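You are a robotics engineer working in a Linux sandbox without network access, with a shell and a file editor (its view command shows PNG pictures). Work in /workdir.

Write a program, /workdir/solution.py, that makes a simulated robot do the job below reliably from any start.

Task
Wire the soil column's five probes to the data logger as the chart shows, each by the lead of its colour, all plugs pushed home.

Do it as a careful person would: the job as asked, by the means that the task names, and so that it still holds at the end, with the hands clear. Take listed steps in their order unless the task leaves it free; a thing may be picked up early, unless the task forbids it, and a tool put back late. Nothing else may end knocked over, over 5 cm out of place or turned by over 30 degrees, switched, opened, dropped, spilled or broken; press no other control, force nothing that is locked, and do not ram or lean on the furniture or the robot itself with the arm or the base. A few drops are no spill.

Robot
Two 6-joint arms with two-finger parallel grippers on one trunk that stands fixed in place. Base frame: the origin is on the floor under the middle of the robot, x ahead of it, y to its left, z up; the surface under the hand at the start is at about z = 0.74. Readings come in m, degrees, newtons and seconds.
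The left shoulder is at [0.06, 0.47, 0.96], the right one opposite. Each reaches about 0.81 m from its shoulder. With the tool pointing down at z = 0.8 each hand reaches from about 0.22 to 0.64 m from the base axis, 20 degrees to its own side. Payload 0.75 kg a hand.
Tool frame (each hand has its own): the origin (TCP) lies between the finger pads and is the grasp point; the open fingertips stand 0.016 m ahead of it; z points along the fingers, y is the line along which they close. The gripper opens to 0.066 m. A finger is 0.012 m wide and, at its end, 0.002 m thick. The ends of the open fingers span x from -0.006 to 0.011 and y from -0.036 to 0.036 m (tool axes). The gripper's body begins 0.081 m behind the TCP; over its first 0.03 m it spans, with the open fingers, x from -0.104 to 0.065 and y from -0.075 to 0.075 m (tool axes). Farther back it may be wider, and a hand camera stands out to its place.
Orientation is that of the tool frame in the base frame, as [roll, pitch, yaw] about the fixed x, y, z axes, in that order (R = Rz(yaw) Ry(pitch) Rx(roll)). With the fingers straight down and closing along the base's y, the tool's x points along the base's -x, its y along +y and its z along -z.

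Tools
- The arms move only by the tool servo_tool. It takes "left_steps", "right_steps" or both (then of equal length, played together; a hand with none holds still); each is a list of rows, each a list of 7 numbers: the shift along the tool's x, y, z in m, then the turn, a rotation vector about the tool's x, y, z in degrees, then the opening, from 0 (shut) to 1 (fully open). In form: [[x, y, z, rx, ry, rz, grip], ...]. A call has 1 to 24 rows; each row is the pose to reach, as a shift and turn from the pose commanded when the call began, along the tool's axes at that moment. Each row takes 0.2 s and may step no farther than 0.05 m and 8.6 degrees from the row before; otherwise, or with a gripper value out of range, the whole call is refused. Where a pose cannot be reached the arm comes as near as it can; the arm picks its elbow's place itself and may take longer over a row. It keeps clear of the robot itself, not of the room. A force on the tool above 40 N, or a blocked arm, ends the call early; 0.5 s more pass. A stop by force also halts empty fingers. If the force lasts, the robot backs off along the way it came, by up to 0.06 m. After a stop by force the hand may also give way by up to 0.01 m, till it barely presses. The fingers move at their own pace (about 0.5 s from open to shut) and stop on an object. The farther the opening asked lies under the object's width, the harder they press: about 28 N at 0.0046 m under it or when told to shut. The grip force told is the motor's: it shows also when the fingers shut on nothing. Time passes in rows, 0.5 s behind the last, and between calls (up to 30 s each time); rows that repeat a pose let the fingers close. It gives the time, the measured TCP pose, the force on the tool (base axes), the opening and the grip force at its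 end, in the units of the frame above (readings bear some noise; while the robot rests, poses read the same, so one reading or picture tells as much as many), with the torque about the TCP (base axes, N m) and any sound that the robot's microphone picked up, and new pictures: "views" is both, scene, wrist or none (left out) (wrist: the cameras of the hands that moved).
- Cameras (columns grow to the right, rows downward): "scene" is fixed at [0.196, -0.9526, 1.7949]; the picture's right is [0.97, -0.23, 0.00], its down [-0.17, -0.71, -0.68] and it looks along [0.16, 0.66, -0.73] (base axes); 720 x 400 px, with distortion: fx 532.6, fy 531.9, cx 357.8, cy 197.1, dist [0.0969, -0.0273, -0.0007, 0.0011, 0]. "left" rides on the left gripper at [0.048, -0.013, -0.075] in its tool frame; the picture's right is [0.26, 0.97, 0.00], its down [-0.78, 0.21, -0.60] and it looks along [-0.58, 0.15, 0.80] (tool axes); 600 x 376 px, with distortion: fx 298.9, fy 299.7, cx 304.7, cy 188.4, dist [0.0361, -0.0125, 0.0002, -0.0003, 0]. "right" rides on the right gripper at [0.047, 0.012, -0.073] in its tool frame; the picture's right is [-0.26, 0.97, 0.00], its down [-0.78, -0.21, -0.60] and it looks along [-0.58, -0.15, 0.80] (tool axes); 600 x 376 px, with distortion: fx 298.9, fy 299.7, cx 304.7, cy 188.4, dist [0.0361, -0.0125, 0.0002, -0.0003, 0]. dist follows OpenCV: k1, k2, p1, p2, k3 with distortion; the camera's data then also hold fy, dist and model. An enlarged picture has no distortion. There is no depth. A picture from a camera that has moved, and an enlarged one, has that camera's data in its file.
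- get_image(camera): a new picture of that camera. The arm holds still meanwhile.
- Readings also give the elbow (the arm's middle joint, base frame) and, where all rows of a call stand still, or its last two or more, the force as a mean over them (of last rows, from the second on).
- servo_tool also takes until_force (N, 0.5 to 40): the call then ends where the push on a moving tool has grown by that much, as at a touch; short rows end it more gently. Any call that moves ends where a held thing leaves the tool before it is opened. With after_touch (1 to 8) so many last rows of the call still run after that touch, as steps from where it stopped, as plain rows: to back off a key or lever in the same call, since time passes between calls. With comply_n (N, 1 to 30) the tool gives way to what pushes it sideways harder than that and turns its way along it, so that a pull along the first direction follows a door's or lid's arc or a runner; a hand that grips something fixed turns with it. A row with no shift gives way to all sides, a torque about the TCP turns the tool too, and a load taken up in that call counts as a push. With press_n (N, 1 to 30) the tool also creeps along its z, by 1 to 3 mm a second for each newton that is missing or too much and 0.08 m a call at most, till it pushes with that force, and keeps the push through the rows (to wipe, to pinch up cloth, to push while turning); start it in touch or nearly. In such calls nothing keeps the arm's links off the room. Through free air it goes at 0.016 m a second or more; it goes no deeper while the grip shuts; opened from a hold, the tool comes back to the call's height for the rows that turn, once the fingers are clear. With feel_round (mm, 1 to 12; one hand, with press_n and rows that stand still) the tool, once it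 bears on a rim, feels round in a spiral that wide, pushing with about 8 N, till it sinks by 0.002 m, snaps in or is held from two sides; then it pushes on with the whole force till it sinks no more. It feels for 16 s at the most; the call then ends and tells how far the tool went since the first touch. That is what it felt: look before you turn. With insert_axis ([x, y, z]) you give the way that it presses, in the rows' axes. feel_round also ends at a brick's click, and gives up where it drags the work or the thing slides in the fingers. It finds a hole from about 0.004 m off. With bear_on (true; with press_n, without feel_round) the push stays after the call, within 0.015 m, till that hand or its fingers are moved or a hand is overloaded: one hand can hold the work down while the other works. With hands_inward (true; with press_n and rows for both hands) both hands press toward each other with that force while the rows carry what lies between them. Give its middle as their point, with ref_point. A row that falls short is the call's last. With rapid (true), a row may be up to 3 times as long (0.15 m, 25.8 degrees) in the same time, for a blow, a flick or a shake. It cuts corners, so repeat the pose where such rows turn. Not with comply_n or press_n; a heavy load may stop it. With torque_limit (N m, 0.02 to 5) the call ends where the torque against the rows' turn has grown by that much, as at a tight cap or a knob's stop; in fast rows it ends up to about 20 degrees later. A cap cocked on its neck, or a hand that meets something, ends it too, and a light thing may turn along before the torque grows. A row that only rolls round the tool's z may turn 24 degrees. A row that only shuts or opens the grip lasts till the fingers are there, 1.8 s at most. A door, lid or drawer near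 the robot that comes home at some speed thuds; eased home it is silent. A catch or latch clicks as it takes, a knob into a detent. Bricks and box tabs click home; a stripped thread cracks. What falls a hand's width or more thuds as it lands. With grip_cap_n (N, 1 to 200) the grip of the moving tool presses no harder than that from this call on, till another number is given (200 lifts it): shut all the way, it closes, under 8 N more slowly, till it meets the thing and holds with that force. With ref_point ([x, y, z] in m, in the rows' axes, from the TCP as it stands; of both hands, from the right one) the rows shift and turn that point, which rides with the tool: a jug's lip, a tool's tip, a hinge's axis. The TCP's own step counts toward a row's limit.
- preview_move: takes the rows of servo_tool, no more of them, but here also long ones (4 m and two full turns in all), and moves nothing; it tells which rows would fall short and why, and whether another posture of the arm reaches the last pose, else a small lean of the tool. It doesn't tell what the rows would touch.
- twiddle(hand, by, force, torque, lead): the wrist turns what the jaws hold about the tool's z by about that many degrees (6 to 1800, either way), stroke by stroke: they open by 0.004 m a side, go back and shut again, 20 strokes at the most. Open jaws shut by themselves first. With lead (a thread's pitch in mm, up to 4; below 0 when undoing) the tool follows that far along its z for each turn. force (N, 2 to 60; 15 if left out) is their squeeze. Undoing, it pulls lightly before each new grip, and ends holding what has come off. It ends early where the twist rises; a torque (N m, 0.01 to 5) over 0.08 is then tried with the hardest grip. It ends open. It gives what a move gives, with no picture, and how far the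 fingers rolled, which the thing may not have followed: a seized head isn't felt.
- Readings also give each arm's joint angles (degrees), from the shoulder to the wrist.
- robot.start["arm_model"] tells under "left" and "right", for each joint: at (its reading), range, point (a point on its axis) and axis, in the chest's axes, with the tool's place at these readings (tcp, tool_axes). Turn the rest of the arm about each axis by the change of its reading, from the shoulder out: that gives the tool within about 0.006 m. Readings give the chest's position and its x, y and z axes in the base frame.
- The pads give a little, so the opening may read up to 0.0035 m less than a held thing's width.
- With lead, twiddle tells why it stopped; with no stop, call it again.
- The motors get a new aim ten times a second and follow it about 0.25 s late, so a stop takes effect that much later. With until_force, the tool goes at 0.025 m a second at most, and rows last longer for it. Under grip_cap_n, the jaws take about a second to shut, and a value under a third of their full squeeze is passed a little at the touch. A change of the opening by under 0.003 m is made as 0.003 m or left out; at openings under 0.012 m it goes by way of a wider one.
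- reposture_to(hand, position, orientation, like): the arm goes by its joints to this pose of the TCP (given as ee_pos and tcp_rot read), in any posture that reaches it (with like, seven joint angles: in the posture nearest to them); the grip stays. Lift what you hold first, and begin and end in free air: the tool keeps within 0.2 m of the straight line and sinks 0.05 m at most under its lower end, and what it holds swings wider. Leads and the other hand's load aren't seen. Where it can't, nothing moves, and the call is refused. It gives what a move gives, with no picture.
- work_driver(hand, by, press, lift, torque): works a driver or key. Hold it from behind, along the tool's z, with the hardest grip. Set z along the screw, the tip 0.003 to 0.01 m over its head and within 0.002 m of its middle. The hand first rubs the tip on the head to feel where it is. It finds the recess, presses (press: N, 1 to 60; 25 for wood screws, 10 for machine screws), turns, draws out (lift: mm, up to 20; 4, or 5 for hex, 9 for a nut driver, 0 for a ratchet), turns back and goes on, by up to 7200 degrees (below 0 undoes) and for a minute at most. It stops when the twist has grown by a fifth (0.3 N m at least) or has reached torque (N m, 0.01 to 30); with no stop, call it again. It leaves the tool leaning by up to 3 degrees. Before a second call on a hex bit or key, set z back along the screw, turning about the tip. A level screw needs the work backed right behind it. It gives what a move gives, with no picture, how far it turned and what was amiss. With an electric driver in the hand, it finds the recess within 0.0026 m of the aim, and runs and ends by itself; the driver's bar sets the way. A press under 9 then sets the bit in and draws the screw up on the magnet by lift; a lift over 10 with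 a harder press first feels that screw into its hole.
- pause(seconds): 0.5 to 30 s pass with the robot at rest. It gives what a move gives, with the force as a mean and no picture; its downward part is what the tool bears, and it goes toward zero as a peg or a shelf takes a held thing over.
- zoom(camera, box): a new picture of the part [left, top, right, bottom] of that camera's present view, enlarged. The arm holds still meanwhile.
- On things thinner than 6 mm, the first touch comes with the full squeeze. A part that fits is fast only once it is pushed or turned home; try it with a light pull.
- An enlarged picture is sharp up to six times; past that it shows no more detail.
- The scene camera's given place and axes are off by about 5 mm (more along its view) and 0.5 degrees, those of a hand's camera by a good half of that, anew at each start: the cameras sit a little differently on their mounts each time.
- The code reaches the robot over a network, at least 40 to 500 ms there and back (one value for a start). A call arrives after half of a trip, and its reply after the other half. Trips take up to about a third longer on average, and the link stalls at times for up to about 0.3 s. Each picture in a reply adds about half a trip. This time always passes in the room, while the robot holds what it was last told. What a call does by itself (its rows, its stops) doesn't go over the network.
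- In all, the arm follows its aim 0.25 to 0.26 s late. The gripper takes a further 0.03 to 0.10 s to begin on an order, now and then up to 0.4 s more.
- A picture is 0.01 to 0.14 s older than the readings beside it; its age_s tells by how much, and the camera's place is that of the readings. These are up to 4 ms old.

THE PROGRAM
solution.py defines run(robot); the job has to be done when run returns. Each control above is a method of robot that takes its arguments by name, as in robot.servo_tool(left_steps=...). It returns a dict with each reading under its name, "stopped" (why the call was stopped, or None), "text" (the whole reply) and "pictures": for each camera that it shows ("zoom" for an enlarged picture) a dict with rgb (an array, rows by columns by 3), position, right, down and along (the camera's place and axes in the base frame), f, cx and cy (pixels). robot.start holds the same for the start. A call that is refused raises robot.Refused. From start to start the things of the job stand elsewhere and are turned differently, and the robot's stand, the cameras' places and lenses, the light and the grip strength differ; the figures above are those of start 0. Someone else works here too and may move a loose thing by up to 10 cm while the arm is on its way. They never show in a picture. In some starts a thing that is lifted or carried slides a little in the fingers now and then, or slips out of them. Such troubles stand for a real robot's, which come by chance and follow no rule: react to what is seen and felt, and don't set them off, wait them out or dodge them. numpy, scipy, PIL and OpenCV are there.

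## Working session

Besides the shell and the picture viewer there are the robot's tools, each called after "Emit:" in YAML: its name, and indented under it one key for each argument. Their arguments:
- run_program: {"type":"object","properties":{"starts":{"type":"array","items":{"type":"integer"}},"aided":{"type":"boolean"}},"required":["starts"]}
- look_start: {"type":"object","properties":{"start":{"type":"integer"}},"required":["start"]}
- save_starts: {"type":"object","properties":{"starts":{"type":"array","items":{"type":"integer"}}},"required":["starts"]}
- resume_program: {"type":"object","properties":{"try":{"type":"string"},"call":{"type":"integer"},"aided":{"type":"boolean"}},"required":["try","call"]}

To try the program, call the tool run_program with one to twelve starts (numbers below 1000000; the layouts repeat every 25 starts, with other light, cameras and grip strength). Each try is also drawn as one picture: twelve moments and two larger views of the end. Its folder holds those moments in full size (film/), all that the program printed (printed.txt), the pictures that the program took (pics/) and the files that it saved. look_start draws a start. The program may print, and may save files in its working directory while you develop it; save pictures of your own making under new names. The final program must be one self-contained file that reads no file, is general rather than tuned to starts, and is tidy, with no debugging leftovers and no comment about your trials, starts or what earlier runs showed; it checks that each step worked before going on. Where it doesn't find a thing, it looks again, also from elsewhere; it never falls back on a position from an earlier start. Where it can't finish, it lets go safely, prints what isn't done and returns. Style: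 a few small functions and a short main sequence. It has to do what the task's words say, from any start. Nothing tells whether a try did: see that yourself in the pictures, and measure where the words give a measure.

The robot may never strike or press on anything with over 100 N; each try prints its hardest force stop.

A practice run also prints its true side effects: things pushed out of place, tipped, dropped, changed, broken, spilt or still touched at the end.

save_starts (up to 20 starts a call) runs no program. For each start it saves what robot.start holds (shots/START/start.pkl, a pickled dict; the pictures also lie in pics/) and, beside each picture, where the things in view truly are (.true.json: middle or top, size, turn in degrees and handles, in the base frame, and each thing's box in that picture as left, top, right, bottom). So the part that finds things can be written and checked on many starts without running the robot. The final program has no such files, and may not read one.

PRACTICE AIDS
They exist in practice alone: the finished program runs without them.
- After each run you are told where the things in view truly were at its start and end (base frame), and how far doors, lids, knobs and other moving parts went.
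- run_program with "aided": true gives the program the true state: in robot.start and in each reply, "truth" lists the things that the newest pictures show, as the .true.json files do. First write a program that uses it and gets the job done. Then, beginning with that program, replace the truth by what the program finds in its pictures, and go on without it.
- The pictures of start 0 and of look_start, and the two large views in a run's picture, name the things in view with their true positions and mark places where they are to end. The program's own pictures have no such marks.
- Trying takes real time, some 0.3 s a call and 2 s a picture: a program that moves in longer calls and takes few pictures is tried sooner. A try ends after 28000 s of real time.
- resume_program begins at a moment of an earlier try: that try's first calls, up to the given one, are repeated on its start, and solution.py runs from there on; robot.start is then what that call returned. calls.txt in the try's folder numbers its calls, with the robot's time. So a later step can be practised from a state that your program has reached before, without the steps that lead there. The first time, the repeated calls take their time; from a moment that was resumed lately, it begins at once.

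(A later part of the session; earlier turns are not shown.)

View /workdir/runs/018_start1/film.png

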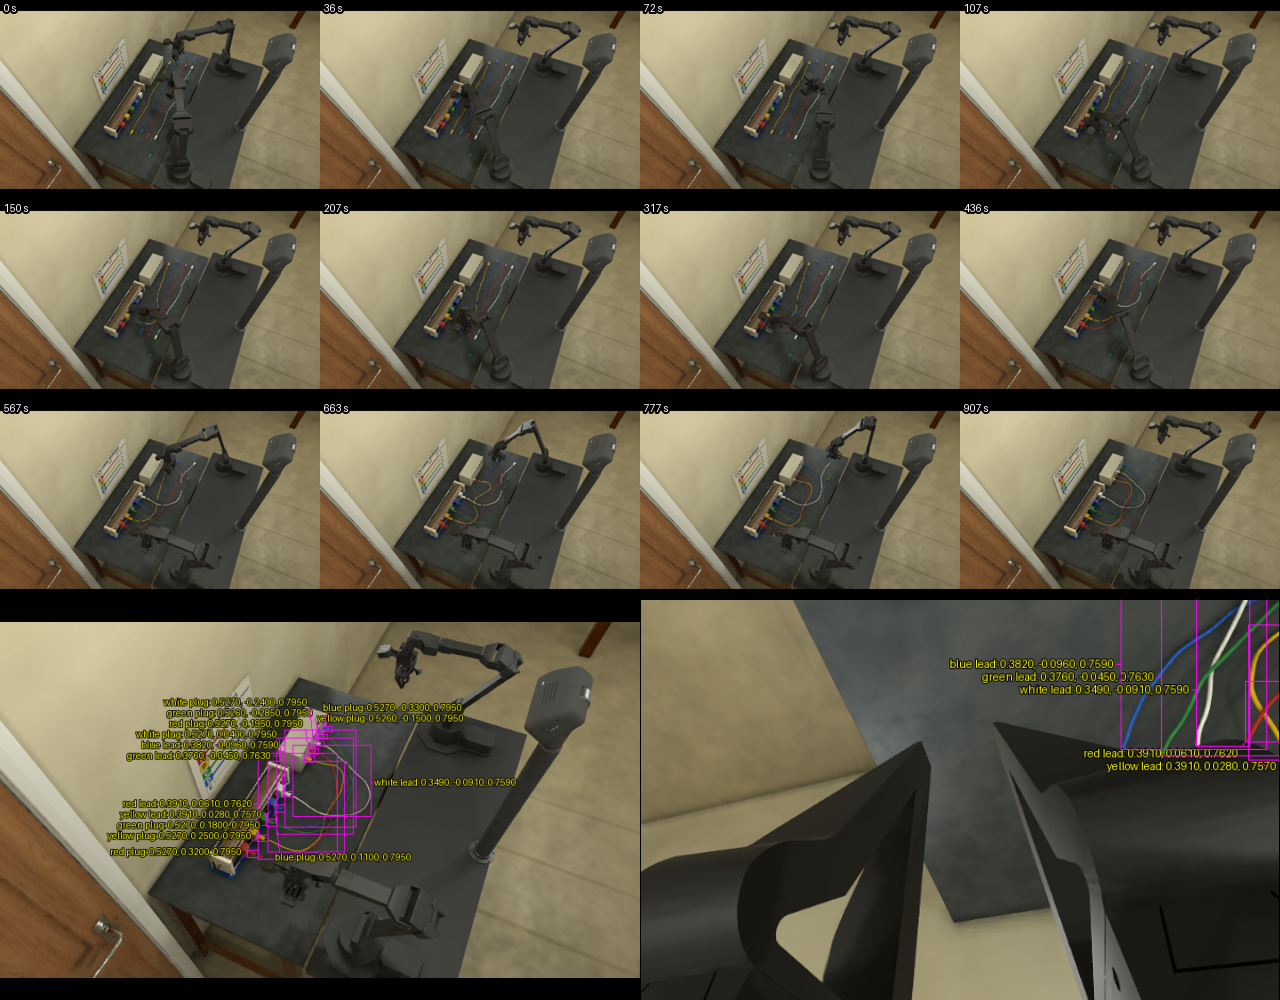

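```bash
cd /workdir && ls && wc -l src/*.py && cat src/a_head.py src/b_arm.py
```

```text
arm0.py
e1.py
e10.py
e2.py
e3.py
e4.py
e5.py
e6.py
e7.py
e7_head.py
e8.py
e9.py
explib.py
lib.py
mosaic.py
pics
runs
shots
show.py
solution.py
src
start0
t0.py
t1.py
t10.py
t11.py
t12.py
t13.py
t14.py
t15.py
t16.py
t17.py
t18.py
t19.py
t2.py
t20.py
t21.py
t22.py
t23.py
t24.py
t3.py
t4.py
t5.py
t6.py
t7.py
t8.py
t9.py
v
vis0.py
   83 src/a_head.py
  204 src/b_arm.py
  173 src/c_sockets.py
  155 src/d_plugs.py
   78 src/e_chart.py
  120 src/f_pick.py
  135 src/g_insert.py
   59 src/h_main.py
   25 src/z_debug.py
 1032 total
"""Wire the soil column's probes to the data logger, as the wall chart shows.

The left hand serves the probes and the right hand the logger.  Each hand first
calibrates itself on its row of sockets; then it takes one plug at a time from
the bench, measures it in the fingers and pushes it home.
"""
from copy import copy
from itertools import combinations, product

import cv2
import numpy as np
from scipy.ndimage import map_coordinates
from scipy.optimize import least_squares, linear_sum_assignment
from scipy.spatial.transform import Rotation

COLOURS = ("red", "yellow", "green", "blue", "white")
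UP = np.array([0.0, 0.0, 1.0])
BENCH_Z = 0.74

# Sizes of the parts, in m.
PLUG_RADIUS = 0.007
PLUG_HALF = 0.0155               # half the length of the coloured barrel
PLUG_TIP = 0.029                 # from the barrel's middle to the pin's tip
SOCKET_RADIUS = 0.006            # of the black disc
SOCKET_Z = BENCH_Z + 0.053
SOCKET_PITCH = {"left": 0.070, "right": 0.045}
FIXTURE = {"left": (0.25, 0.095), "right": (0.13, 0.103)}      # half width and height
ROW_Y = {"left": 0.22, "right": -0.15}      # where each hand begins to look for its sockets

# The robot.
JOINTS = [0, 1, 3, 4, 5, 6]
PLAY = np.radians([0.15, 0.85, 0.45, 0.2, 0.33, 0.2])   # lag of each joint by friction
SOFTNESS = np.radians([0.15, 0.2, 0.17, 0.3, 0.29, 3.0])     # how far each joint gives per N m
JOINT_STEP = np.array([0.1, 0.08, 0.08, 0.14, 0.14, 0.14])   # rad in one row, at most
FULL_OPENING = 0.066
FINGERTIP = 0.016
FINGER_CORNERS = np.array([[0.007, -0.0335, FINGERTIP], [0.007, 0.0335, FINGERTIP]])
HOLD = np.array([0.001, 0.0, 0.011])     # where the barrel's middle lies between the fingers
HELD_WIDTH = 0.0127
HOME_DEPTH = 0.016
SAFE_Z = 0.88                    # above it the fingers clear everything on the bench
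REACH_Y = {"left": 0.05, "right": -0.15}     # how far to its own side a hand's plugs lie at least
ATTEMPTS = 4


class Trouble(Exception):
    """A step did not work."""


# ---------------------------------------------------------------- geometry

def rot(vector):
    return cv2.Rodrigues(np.asarray(vector, float))[0]


def rotvec(matrix):
    return Rotation.from_matrix(matrix).as_rotvec()


def unit(vector):
    return vector / np.linalg.norm(vector, axis=-1, keepdims=True)


def level(heading):
    """The level direction with this heading (degrees from the base's x)."""
    return np.array([np.cos(np.radians(heading)), np.sin(np.radians(heading)), 0.0])


def heading_of(vector):
    return np.degrees(np.arctan2(vector[1], vector[0]))


def tool_axes(heading, tilt, roll=0.0):
    """Fingers down, tilted towards the heading and then rolled about it (degrees)."""
    heading, tilt, roll = np.radians([heading, tilt, roll])
    return rot([0, 0, heading]) @ rot([roll, 0, 0]) @ rot([0, -tilt, 0]) @ np.diag([-1.0, 1.0, -1.0])


def clearance(points, boxes):
    """How far each point stays outside all the boxes (pairs of low and high corner)."""
    return np.min([np.maximum(low - points, points - high).max(-1) for low, high in boxes], axis=0)


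# ---------------------------------------------------------------- arm and camera

class Arm:
    """One arm.  Poses are those of the real fingers: the readings plus the calibration."""

    def __init__(self, robot, side):
        self.robot, self.side = robot, side
        self.sign = 1 if side == "left" else -1
        model, chest = robot.start["arm_model"][side], np.array(robot.start["chest position"])
        self.axes = unit(np.array(model["axis"])[JOINTS])
        self.points = np.array(model["point"])[JOINTS] + chest
        self.zero = np.radians(model["at"])[JOINTS]
        self.limits = np.radians(model["range"])[JOINTS]
        self.tcp = np.array(model["tcp"]) + chest
        self.tcp_axes = Rotation.from_matrix(np.array(model["tool_axes"]).T).as_matrix()
        self.errors = np.zeros(12)   # joint offsets, camera's shift (tool axes) and turn (own axes)
        self.play = np.zeros(6)      # how far the command leads each joint
        self.opening = FULL_OPENING
        self.still = True
        self.view = None             # the last whole picture
        self.read(robot.start)

    def forward(self, joints):
        """Place, axes and Jacobian of the TCP."""
        turn, shift, axes, points = np.eye(3), np.zeros(3), [], []
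        for axis, point, angle in zip(self.axes, self.points, joints - self.zero):
            axes.append(turn @ axis)
            points.append(turn @ point + shift)
            step = rot(axis * angle)
            shift, turn = turn @ (point - step @ point) + shift, turn @ step
        place, axes = turn @ self.tcp + shift, np.array(axes)
        return place, turn @ self.tcp_axes, np.vstack([np.cross(axes, place - points).T, axes.T])

    def inverse(self, place, axes, joints):
        """The joint angles near the given ones that reach a pose, or None."""
        for _ in range(40):
            now, now_axes, jacobian = self.forward(joints)
            miss = np.r_[place - now, rotvec(axes @ now_axes.T)]
            if np.abs(miss).max() < 2e-5:
                return joints
            step = np.linalg.solve(jacobian.T @ jacobian + 1e-6 * np.eye(6), jacobian.T @ miss)
            joints = joints + step * min(1.0, 0.4 / np.abs(step).max())
        return None

    def posture(self, place, axes):
        """Readings at which the fingers have this pose, elbow up and wrist bent down, or None."""
        joints = self.inverse(place, axes, self.zero)
        if joints is None:
            return None
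        if joints[4] < 0:
            joints = joints * [1, 1, 1, 1, -1, 1] + [0, 0, 0, np.pi, 0, np.pi]
        joints = (joints - self.errors[:6] + np.pi) % (2 * np.pi) - np.pi
        return joints if self.room(joints) > 0 else None

    def room(self, joints):
        """Degrees to spare before a joint's limit, the stretched elbow or the straight wrist."""
        spare = np.degrees(np.minimum(joints - self.limits[:, 0], self.limits[:, 1] - joints))
        return min(spare.min() - 3, np.degrees(joints[2]) - 12, np.degrees(joints[4]) - 6)

    def read(self, reply):
        angles = np.radians(reply[self.side + "_joint angles"])[JOINTS]
        axes = Rotation.from_euler("xyz", reply[self.side + "_tcp_rot"], degrees=True).as_matrix()
        joints = self.inverse(np.array(reply[self.side + "_ee_pos"]), axes, angles)
        self.joints = angles if joints is None or np.abs(joints - angles).max() > 0.02 else joints
        self.force = np.array(reply[self.side + "_ft_force"])
        self.width = reply[self.side + "_width"]

    def pose(self):
        return self.forward(self.joints + self.errors[:6])[:2]

    def rows(self, commands):
        """Rows for servo_tool that lead through these commanded joint angles."""
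        origin, frame, _ = self.forward(self.joints + self.play)
        rows = []
        for command in commands:
            place, axes, _ = self.forward(command)
            row = np.r_[(place - origin) @ frame, np.degrees(rotvec(frame.T @ axes)), self.opening / FULL_OPENING]
            rows.append(row.tolist())
        return rows

    def send(self, rows, **options):
        reply = self.robot.servo_tool(**{self.side + "_steps": rows}, **options)
        self.read(reply)
        self.still = False
        return reply

    def move(self, place, axes=None, step=0.035, **options):
        """Go smoothly to a pose by the joints, leading each by its play.  Returns the last reply."""
        goal = self.posture(np.asarray(place, float), self.pose()[1] if axes is None else axes)
        if goal is None:
            raise Trouble("the place is out of reach")
        start, way = self.joints, goal - self.joints
        play = np.where(np.abs(way) > 3e-4, PLAY * np.sign(way), self.play)
        speeds = np.abs([self.forward(start + way * part)[2] @ way for part in (0, 0.5, 1)])
        count = int(max(np.linalg.norm(speeds[:, :3], axis=1).max() / step,
                        np.linalg.norm(speeds[:, 3:], axis=1).max() / 0.11, (np.abs(way) / JOINT_STEP).max())) + 1
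        steps = np.convolve(np.ones(count), np.ones(3 if count > 1 and step > 0.02 else 1))
        commands = start + play + np.outer(np.cumsum(steps) / steps.sum(), way)
        for first in range(0, len(commands), 24):
            reply = self.send(self.rows(commands[first:first + 24]), **options)
            self.play = np.clip(commands[first:first + 24][-1] - self.joints, -PLAY, PLAY)
            if reply["stopped"]:
                break
        trace(self, place, axes, reply)
        return reply

    def press(self, place, axes, force):
        """Lean into a pose close by with this force, leading the soft joints so that the hand doesn't sag."""
        goal = self.posture(place, axes)
        if goal is None:
            raise Trouble("the place is out of reach")
        jacobian = self.forward(goal)[2]
        onward = np.linalg.solve(jacobian, np.r_[force, 0, 0, 0])
        command = goal + PLAY * np.sign(onward) + SOFTNESS * (force @ jacobian[:3])
        reply = self.send(self.rows([command]))
        self.play = np.zeros(6) if reply["stopped"] else command - self.joints
        return reply

    def rest(self):
        """Wait until the arm has stopped swinging."""
        for _ in range(6):
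            if self.still:
                break
            before = self.joints
            self.read(self.robot.pause(seconds=0.5))
            self.play = self.play + before - self.joints
            self.still = np.abs(self.joints - before).max() < 0.001

    def grip(self, opening):
        self.opening = opening
        return self.send(self.rows([self.joints + self.play]))

    def look(self):
        self.rest()
        self.view = View(self, self.robot.get_image(camera=self.side)["pictures"][self.side])
        return self.view

    def zoom(self, points, margin=25):
        """An enlarged picture of these points."""
        self.rest()
        wide = copy(self.view)
        wide.joints = self.joints
        wide.update(self.errors)
        pixels, size = wide.project(points), np.array(wide.rgb.shape[1::-1])
        half = size / 2 * min(((np.ptp(pixels, axis=0) + 2 * margin) / size).max(), 1)
        middle = np.clip((pixels.min(0) + pixels.max(0)) / 2, half, size - half)
        box = [int(edge) for edge in np.r_[middle - half, middle + half]]
        return View(self, self.robot.zoom(camera=self.side, box=box)["pictures"]["zoom"])

    def look_from(self, place, axes):
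        self.move(place, axes)
        return self.look()


class View:
    """A picture from a hand's camera, with the camera's calibrated pose."""

    def __init__(self, arm, picture):
        self.arm, self.joints, self.rgb = arm, arm.joints, np.ascontiguousarray(picture["rgb"])
        self.focal = np.array([picture["f"], picture.get("fy", picture["f"])])
        self.middle = np.array([picture["cx"], picture["cy"]])
        self.dist = np.array(picture.get("dist", np.zeros(5)), float)
        place, axes, _ = arm.forward(self.joints)
        camera = Rotation.from_matrix(np.array([picture["right"], picture["down"], picture["along"]]).T)
        self.mount = (np.array(picture["position"]) - place) @ axes, axes.T @ camera.as_matrix()
        self.update(arm.errors)

    def update(self, errors):
        self.hand = self.arm.forward(self.joints + errors[:6])[:2]
        self.place = self.hand[0] + self.hand[1] @ (self.mount[0] + errors[6:9])
        self.axes = self.hand[1] @ self.mount[1] @ rot(errors[9:])

    def project(self, points):
        x, y, depth = np.moveaxis((points - self.place) @ self.axes, -1, 0)
        depth = np.maximum(depth, 1e-3)
        x, y = x / depth, y / depth
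        square = np.minimum(x * x + y * y, 2.0)
        k1, k2, p1, p2 = self.dist[:4]
        scale = 1 + k1 * square + k2 * square ** 2
        bent = [x * scale + 2 * p1 * x * y + p2 * (square + 2 * x * x),
                y * scale + 2 * p2 * x * y + p1 * (square + 2 * y * y)]
        return np.stack(bent, -1) * self.focal + self.middle

    def rays(self, pixels):
        """Directions through these pixels, scaled to unit depth."""
        flat = (np.reshape(pixels, (-1, 1, 2)) - self.middle) / self.focal
        flat = cv2.undistortPoints(flat, np.eye(3), self.dist).reshape(-1, 2)
        return np.c_[flat, np.ones(len(flat))] @ self.axes.T

    def on_level(self, pixels, height):
        """Where the rays through these pixels meet a level plane."""
        rays = self.rays(pixels)
        return self.place + rays * (height - self.place[2]) / np.minimum(rays[:, 2:], -0.05)

    def shows(self, pixels, margin=0):
        size = np.array(self.rgb.shape[1::-1])
        return np.all((pixels >= margin) & (pixels <= size - 1 - margin), axis=-1)

    def sample(self, points):
        """The picture's colours at a grid of points in the room."""
        pixels = self.project(points).astype(np.float32)
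        return cv2.remap(self.rgb, pixels, None, cv2.INTER_LINEAR)
```

```bash
cd /workdir && cat src/f_pick.py src/g_insert.py src/h_main.py src/z_debug.py
```

```text
# ---------------------------------------------------------------- taking a plug from the bench

def fixture_box(side, sockets):
    half, height = FIXTURE[side]
    x, y, _ = sockets[2].middle
    return np.array([x, y - half, 0.0]), np.array([x + 0.2, y + half, BENCH_Z + height])


def plug_box(socket):
    return socket.middle - [0.05, 0.008, 0.06], socket.middle + [0.0, 0.008, 0.008]


def hand_points(opening):
    """Points on the outside of the fingers, their rail and the cameras, in the tool's frame."""
    def sheet(first, second):
        return np.linspace(np.linspace(*first, 4), np.linspace(*second, 4), 9).reshape(-1, 3)

    tip, knuckle = opening / 2 + 0.002, opening / 2 + 0.028
    half = np.vstack([
        sheet(([-0.004, tip, FINGERTIP], [0.009, tip, FINGERTIP]), ([-0.03, knuckle, -0.053], [0.022, knuckle, -0.053])),
        sheet(([-0.022, 0, -0.078], [0.02, 0, -0.078]), ([-0.022, 0.076, -0.078], [0.02, 0.076, -0.078])),
        [[-0.104, 0.022, -0.095], [0.065, 0.025, -0.072]]])
    return np.vstack([half, half * [1, -1, 1]])


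def hand_clearance(place, axes, opening, boxes):
    return clearance(place + hand_points(opening) @ axes.T, boxes).min()


def travel(arm, place, axes):
    """Go to a pose above the height of the fixtures."""
    here = arm.pose()[0]
    if here[2] < SAFE_Z - 0.01:
        arm.move([*here[:2], SAFE_Z])
    arm.move(place, axes)


def scan(arm, colours, boxes):
    """Look over this hand's half of the bench; returns the likely plugs of each colour, the clearest first."""
    found = {colour: [] for colour in colours}
    arm.opening = FULL_OPENING
    for x, y, tilt in SCAN:
        place, axes = np.array([x, y * arm.sign, 0.98]), tool_axes(0, tilt)
        wanted = [colour for colour in colours if not any(plug.quality > 0.85 for plug in found[colour])]
        if wanted and arm.posture(place, axes) is not None:
            travel(arm, place, axes)
            view = arm.look()
            for colour in wanted:
                found[colour] += [plug for plug in find_plugs(view, colour, boxes) if plug.middle[1] * arm.sign > REACH_Y[arm.side]]
    return {colour: sorted(plugs, key=lambda plug: -plug.quality) for colour, plugs in found.items()}


# Place and tilt of the hand for looking over the bench.
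SCAN = ((0.33, 0.27, -25), (0.33, 0.42, -25), (0.33, 0.12, -25), (0.33, 0.57, -25), (0.43, 0.5, -15), (0.43, 0.35, -15),
        (0.43, 0.2, -15), (0.4, 0.05, -10), (0.26, 0.2, -25), (0.26, 0.35, -25), (0.26, 0.5, -25))


def look_closely(arm, colour, guess, boxes):
    """Find a plug again from close by."""
    arm.opening = FULL_OPENING
    for turn, tilt, roll in product((0, 40, -40, 90, -90), (10, -5, 25), (0, 15, -15)):
        axes = tool_axes(heading_of(guess.pin) + turn, tilt, roll)
        place = aim(arm.view, guess.middle, 125, 0.23, axes)
        joints = arm.posture(place, axes)
        if joints is not None and arm.room(joints) > 5 and hand_clearance(place, axes, arm.opening, boxes) > 0.015:
            travel(arm, place, axes)
            plugs = [plug for plug in find_plugs(arm.look(), colour, boxes) if np.linalg.norm(plug.middle - guess.middle) < 0.15]
            say('  close',[(p.middle.round(3).tolist(),round(heading_of(p.pin)),round(p.quality,2)) for p in plugs])
            if plugs and max(plug.quality for plug in plugs) > 0.6:
                return max(plugs, key=lambda plug: plug.quality)
            break
    raise Trouble(f"the {colour} plug was not found")


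def plan_grasp(arm, plug, boxes):
    """Tilt, roll and opening with which the hand reaches the plug, as upright as the things round it allow."""
    plans = []
    for tilt, roll, opening in product((15, 10, 22), (0, 5, -5, 10, -10, 15, -15, 20, -20, 25, -25), (0.028, 0.024, 0.021)):
        axes = tool_axes(heading_of(plug.pin), tilt, roll)
        place = plug.middle - axes @ HOLD
        free = hand_clearance(place, axes, opening, boxes)
        cost = abs(roll) + abs(tilt - 15) / 2 - 1000 * opening + 4000 * max(0.008 - free, 0)
        if free > -0.001:
            plans.append((cost, tilt, roll, opening))
    for _, tilt, roll, opening in sorted(plans):
        axes = tool_axes(heading_of(plug.pin), tilt, roll)
        postures = [arm.posture(plug.middle - axes @ HOLD + height * UP, axes) for height in (-0.01, 0.06)]
        if all(joints is not None for joints in postures):
            return tilt, roll, opening
    raise Trouble("the hand cannot get at the plug")


def pick(arm, colour, plug, boxes):
    """Take a plug by its barrel and lift it; returns it in the hand's frame."""
    tilt, roll, arm.opening = plan_grasp(arm, plug, boxes)
    say('  plan',tilt,roll,arm.opening)

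    def above(height):
        axes = tool_axes(heading_of(plug.pin), tilt, roll)
        return plug.middle - axes @ HOLD - height * tool_axes(heading_of(plug.pin), 0, roll)[:, 2], axes

    arm.move(*above(0.11))
    arm.move(*above(0.035))
    plug = fit_plug(arm.look(), colour, plug, [0.01, 0.01, 0.004, 0.02, 0.2])
    say('  hover',plug.middle,round(heading_of(plug.pin),1),round(plug.quality,2))
    if plug.quality < 0.55:
        raise Trouble(f"the {colour} plug has moved")
    arm.move(*above(0.02))
    arm.move(*above(0.011))
    arm.move(*above(-0.01), until_force=6, step=0.005)
    arm.move(arm.pose()[0] - 0.002 * UP)
    arm.grip(0)
    held = plug.seen_from(*arm.pose())
    say('  grip',arm.width,held.middle)
    if abs(arm.width - HELD_WIDTH) > 0.002:
        raise Trouble(f"the {colour} plug was not gripped well")
    arm.move(above(0.07)[0] - 0.015 * plug.pin)
    return Part(np.array([held.middle[0], 0, HOLD[2]]), rot(np.cross(held.pin, unit(held.pin * [1, 0, 1]))) @ held.axes)


# ---------------------------------------------------------------- plugging in

def measure_held(arm, view, colour, held):
    """The plug in the hand's frame, as this picture shows it; it may have slid or swung in the fingers."""
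    if abs(arm.width - HELD_WIDTH) > 0.003:
        raise Trouble(f"the {colour} plug slipped from the fingers")
    best = None
    for swing in (0, 0.25, -0.25, 0.5, -0.5):
        guess = Part(held.middle, rot([0, swing, 0]) @ held.axes).carried(*view.hand)
        plug = fit_plug(view, colour, guess, [0.006, 0.002, 0.004, 0.15, 0.03]).seen_from(*view.hand)
        if best is None or plug.quality > best.quality + 0.08:
            best = plug
        if best.quality > 0.75:
            break
    say('   held',(best.middle*1000).round(1),'tilt',np.degrees(np.arctan2(best.pin[2],-best.pin[0])).round(1),'yaw',np.degrees(best.pin[1]).round(1),round(best.quality,2))
    return best


def aligned(held, socket, roll, depth):
    """The hand's pose at which the pin's tip is this deep in the socket (below zero: before it)."""
    axes = tool_axes(heading_of(socket.pin), 15, roll)
    turn = np.cross(axes @ held.pin, socket.pin)
    axes = rot(unit(turn + 1e-9) * np.arccos(np.clip(axes @ held.pin @ socket.pin, -1, 1))) @ axes
    return socket.at(depth - PLUG_TIP) - axes @ held.middle, axes


def best_roll(arm, held, socket):
    """The roll about the pin that leaves the joints room."""
    def merit(roll):
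        postures = [arm.posture(*aligned(held, socket, roll, depth)) for depth in (-0.08, 0.025)]
        return min(-99 if joints is None else min(arm.room(joints), 20) for joints in postures) - abs(roll) / 10

    return max(-arm.sign * np.arange(0, 31, 5), key=merit)


def tip_in(arm, held, socket):
    """The pin's tip in the socket's frame: depth, to the left, up."""
    return (held.carried(*arm.pose()).at(PLUG_TIP) - socket.middle) @ socket.axes


def approach(arm, colour, held, socket, roll, boxes):
    """Bring the pin's tip close to the socket's mouth, correcting both by sight; returns them as last seen."""
    for depth in (-0.07, -0.035, -0.018):
        place, axes = aligned(held, socket, roll, depth)
        if hand_clearance(*aligned(held, socket, roll, HOME_DEPTH), 0.024, boxes) < -0.002:
            raise Trouble(f"the {colour} plug sits badly in the fingers")
        arm.move(place + (0.025 * UP if depth < -0.05 else 0), axes)
        ends = held.carried(*arm.pose()).at(np.array([-PLUG_HALF, PLUG_TIP]))
        view = arm.zoom(ends if depth < -0.05 else np.vstack([ends, socket.middle]))
        seen = measure_held(arm, view, colour, held)
        if seen.quality > 0.5:
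            held = seen
        if depth > -0.05:
            socket = fit_socket(view, socket)
    return held, socket


def push_home(arm, held, socket, roll):
    """Push the pin in along its axis, harder where it sticks, until it snaps home."""
    for depth in (-0.01, -0.006, -0.003, -0.001):
        arm.move(*aligned(held, socket, roll, depth))
    say('   tip',(tip_in(arm,held,socket)*1000).round(1))
    force, depth = 3.0, tip_in(arm, held, socket)[0]
    for _ in range(30):
        reply = arm.press(*aligned(held, socket, roll, depth), force * socket.pin)
        last, depth = depth, tip_in(arm, held, socket)[0]
        say('   push',len(LOG)-1,force,(tip_in(arm,held,socket)*1000).round(1),arm.force,reply['text'].split('t: ')[0][:100].strip(),[l for l in reply['text'].split('\n') if 'heard' in l])
        if "snap" in reply["text"]:
            return True
        if reply["stopped"] or depth > HOME_DEPTH + 0.008 or force > (10 if depth < 0.005 else 29):
            break
        if depth - last < 0.0012:
            force += 2 if depth < 0.005 else 3
    return False


def let_go(arm):
    """Take the load off the hand, open it a little and lift it clear."""
    arm.move(*arm.pose())
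    arm.grip(0.024)
    place, axes = arm.pose()
    arm.move(place - 0.035 * axes[:, 2], step=0.015)


def seat_gap(arm, colour, socket):
    """How far the barrel stands off its socket, by sight; None if no such plug shows there."""
    view = arm.zoom(socket.at(np.array([-0.04, 0.0])))
    guesses = [Part(socket.at(-PLUG_HALF - gap), socket.axes) for gap in (0.0, 0.005)]
    plug = max((fit_plug(view, colour, guess, [0.01, 0.004, 0.001, 0.01, 0.01]) for guess in guesses), key=lambda plug: plug.quality)
    say('   seat',((plug.at(PLUG_HALF)-socket.middle)*1000).round(1),round(plug.quality,2))
    return (socket.middle - plug.at(PLUG_HALF)) @ socket.pin if plug.quality > 0.4 else None


def plug_in(arm, colour, held, socket, boxes):
    """Carry the held plug to its socket, push it home and let go."""
    roll = best_roll(arm, held, socket)
    place, axes = aligned(held, socket, roll, -0.075)
    say('  roll',roll)
    arm.move(place + 0.05 * UP, axes)
    for _ in range(3):
        held, mouth = approach(arm, colour, held, socket, roll, boxes)
        if push_home(arm, held, mouth, roll):
            let_go(arm)
            seat_gap(arm, colour, mouth)
            return
        draw_out(arm, held, mouth, roll)
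    raise Trouble(f"the {colour} plug would not go home")


def draw_out(arm, held, socket, roll):
    """Pull the held plug straight back until its pin is free."""
    for force in range(3, 28, 3):
        depth = tip_in(arm, held, socket)[0]
        if depth < -0.003:
            break
        arm.press(*aligned(held, socket, roll, depth - 0.002), -force * socket.pin)
    arm.move(*aligned(held, socket, roll, -0.03))


def put_down(arm, boxes):
    """Lay what the fingers hold on the open bench, or just open them, and lift the hand."""
    place, axes = arm.pose()
    if arm.opening == 0 and arm.width > 0.003:
        if place[2] > BENCH_Z + 0.035:
            place[0] = min(place[0], boxes[0][0][0] - 0.14)
            arm.move(place, axes)
            arm.move([*place[:2], BENCH_Z + 0.04], axes)
            arm.move([*place[:2], BENCH_Z + 0.03], axes)
            arm.move([*place[:2], BENCH_Z + 0.01], axes, until_force=6, step=0.005)
    arm.grip(0.024)
    place, axes = arm.pose()
    if place[2] < SAFE_Z:
        arm.move(place - axes[:, 2] * (SAFE_Z - place[2]))


# ---------------------------------------------------------------- the job

def next_colour(found, sockets, failures):
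    """Best first: a plug whose cord won't come to hang over another, and the nearer the sockets the sooner."""
    def rank(colour):
        offsets = [plugs[0].middle - sockets[colour].middle for other, plugs in found.items() if other != colour]
        covered = sum(abs(offset[1]) < 0.06 and offset[0] > -0.11 for offset in offsets)
        return failures[colour], covered, -found[colour][0].middle[0]

    return min(found, key=rank)


def wire(arm, sockets, boxes):
    """Put this hand's end of each lead in its socket; returns the colours that are left."""
    failures, found, todo = dict.fromkeys(sockets, 0), {}, list(sockets)
    while any(failures[colour] < ATTEMPTS for colour in todo):
        missing = [colour for colour in todo if failures[colour] < ATTEMPTS and not found.get(colour)]
        if missing:
            found.update(scan(arm, missing, boxes))
            for colour in missing:
                failures[colour] += not found[colour]
        found = {colour: plugs for colour, plugs in found.items() if plugs and failures[colour] < ATTEMPTS}
        if not found:
            continue
        colour = next_colour(found, sockets, failures)
        plugged = [plug_box(sockets[other]) for other in sockets if other not in todo]
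        say('==',arm.side,colour,len(LOG),found[colour][0].middle,round(heading_of(found[colour][0].pin)))
        try:
            plug = look_closely(arm, colour, found.pop(colour)[0], boxes)
            held = pick(arm, colour, plug, boxes + plugged)
            plug_in(arm, colour, held, sockets[colour], boxes)
            todo.remove(colour)
        except Trouble as trouble:
            say('TROUBLE',trouble);print(trouble)
            failures[colour] += 1
            put_down(arm, boxes)
    return todo


def park(arm):
    travel(arm, [0.27, 0.47 * arm.sign, 1.03], tool_axes(0, 0))


def main(robot):
    left, right = Arm(robot, "left"), Arm(robot, "right")
    park(right)
    probes, sightings = survey_sockets(left)
    boxes = [fixture_box("left", probes)]
    channels = find_channels(left, probes)
    say(channels)
    todo = wire(left, probes_by_colour(probes, sightings), boxes)
    park(left)
    sockets, _ = survey_sockets(right)
    boxes.append(fixture_box("right", sockets))
    todo += wire(right, {colour: sockets[channels[colour] - 1] for colour in COLOURS}, boxes)
    park(right)
    print("left to do:", todo)


import pickle, traceback
np.set_printoptions(precision=4, suppress=True, linewidth=200)
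LOG=[];DEBUG={}
OUT=open('out.txt','w') if __name__!='lib' else None
def say(*a): print(*a,file=OUT,flush=True)
def trace(arm,place,axes,o):
    p,R=arm.pose()
    say('  ',len(LOG)-1,arm.side[0],'to',np.asarray(place),'err',((p-place)*1000).round(1),'' if axes is None else np.degrees(rotvec(R@axes.T)).round(1),'F',arm.force,'w',arm.width,'t',o['t'],o['text'].split('t: ')[0][:260].strip())
class Rec:
    def __init__(s, robot):
        s.r=robot; s.Refused=robot.Refused; s.start=robot.start
        LOG.append(('start',{},dict(robot.start)))
    def __getattr__(s,n):
        f=getattr(s.r,n)
        def g(**k):
            o=f(**k); LOG.append((n,k,dict(o)))
            return o
        return g
def run(robot):
    try:
        main(Rec(robot))
    except Exception:
        say(traceback.format_exc()); print(traceback.format_exc()[-400:])
    finally:
        pickle.dump(LOG,open('log.pkl','wb'))
```

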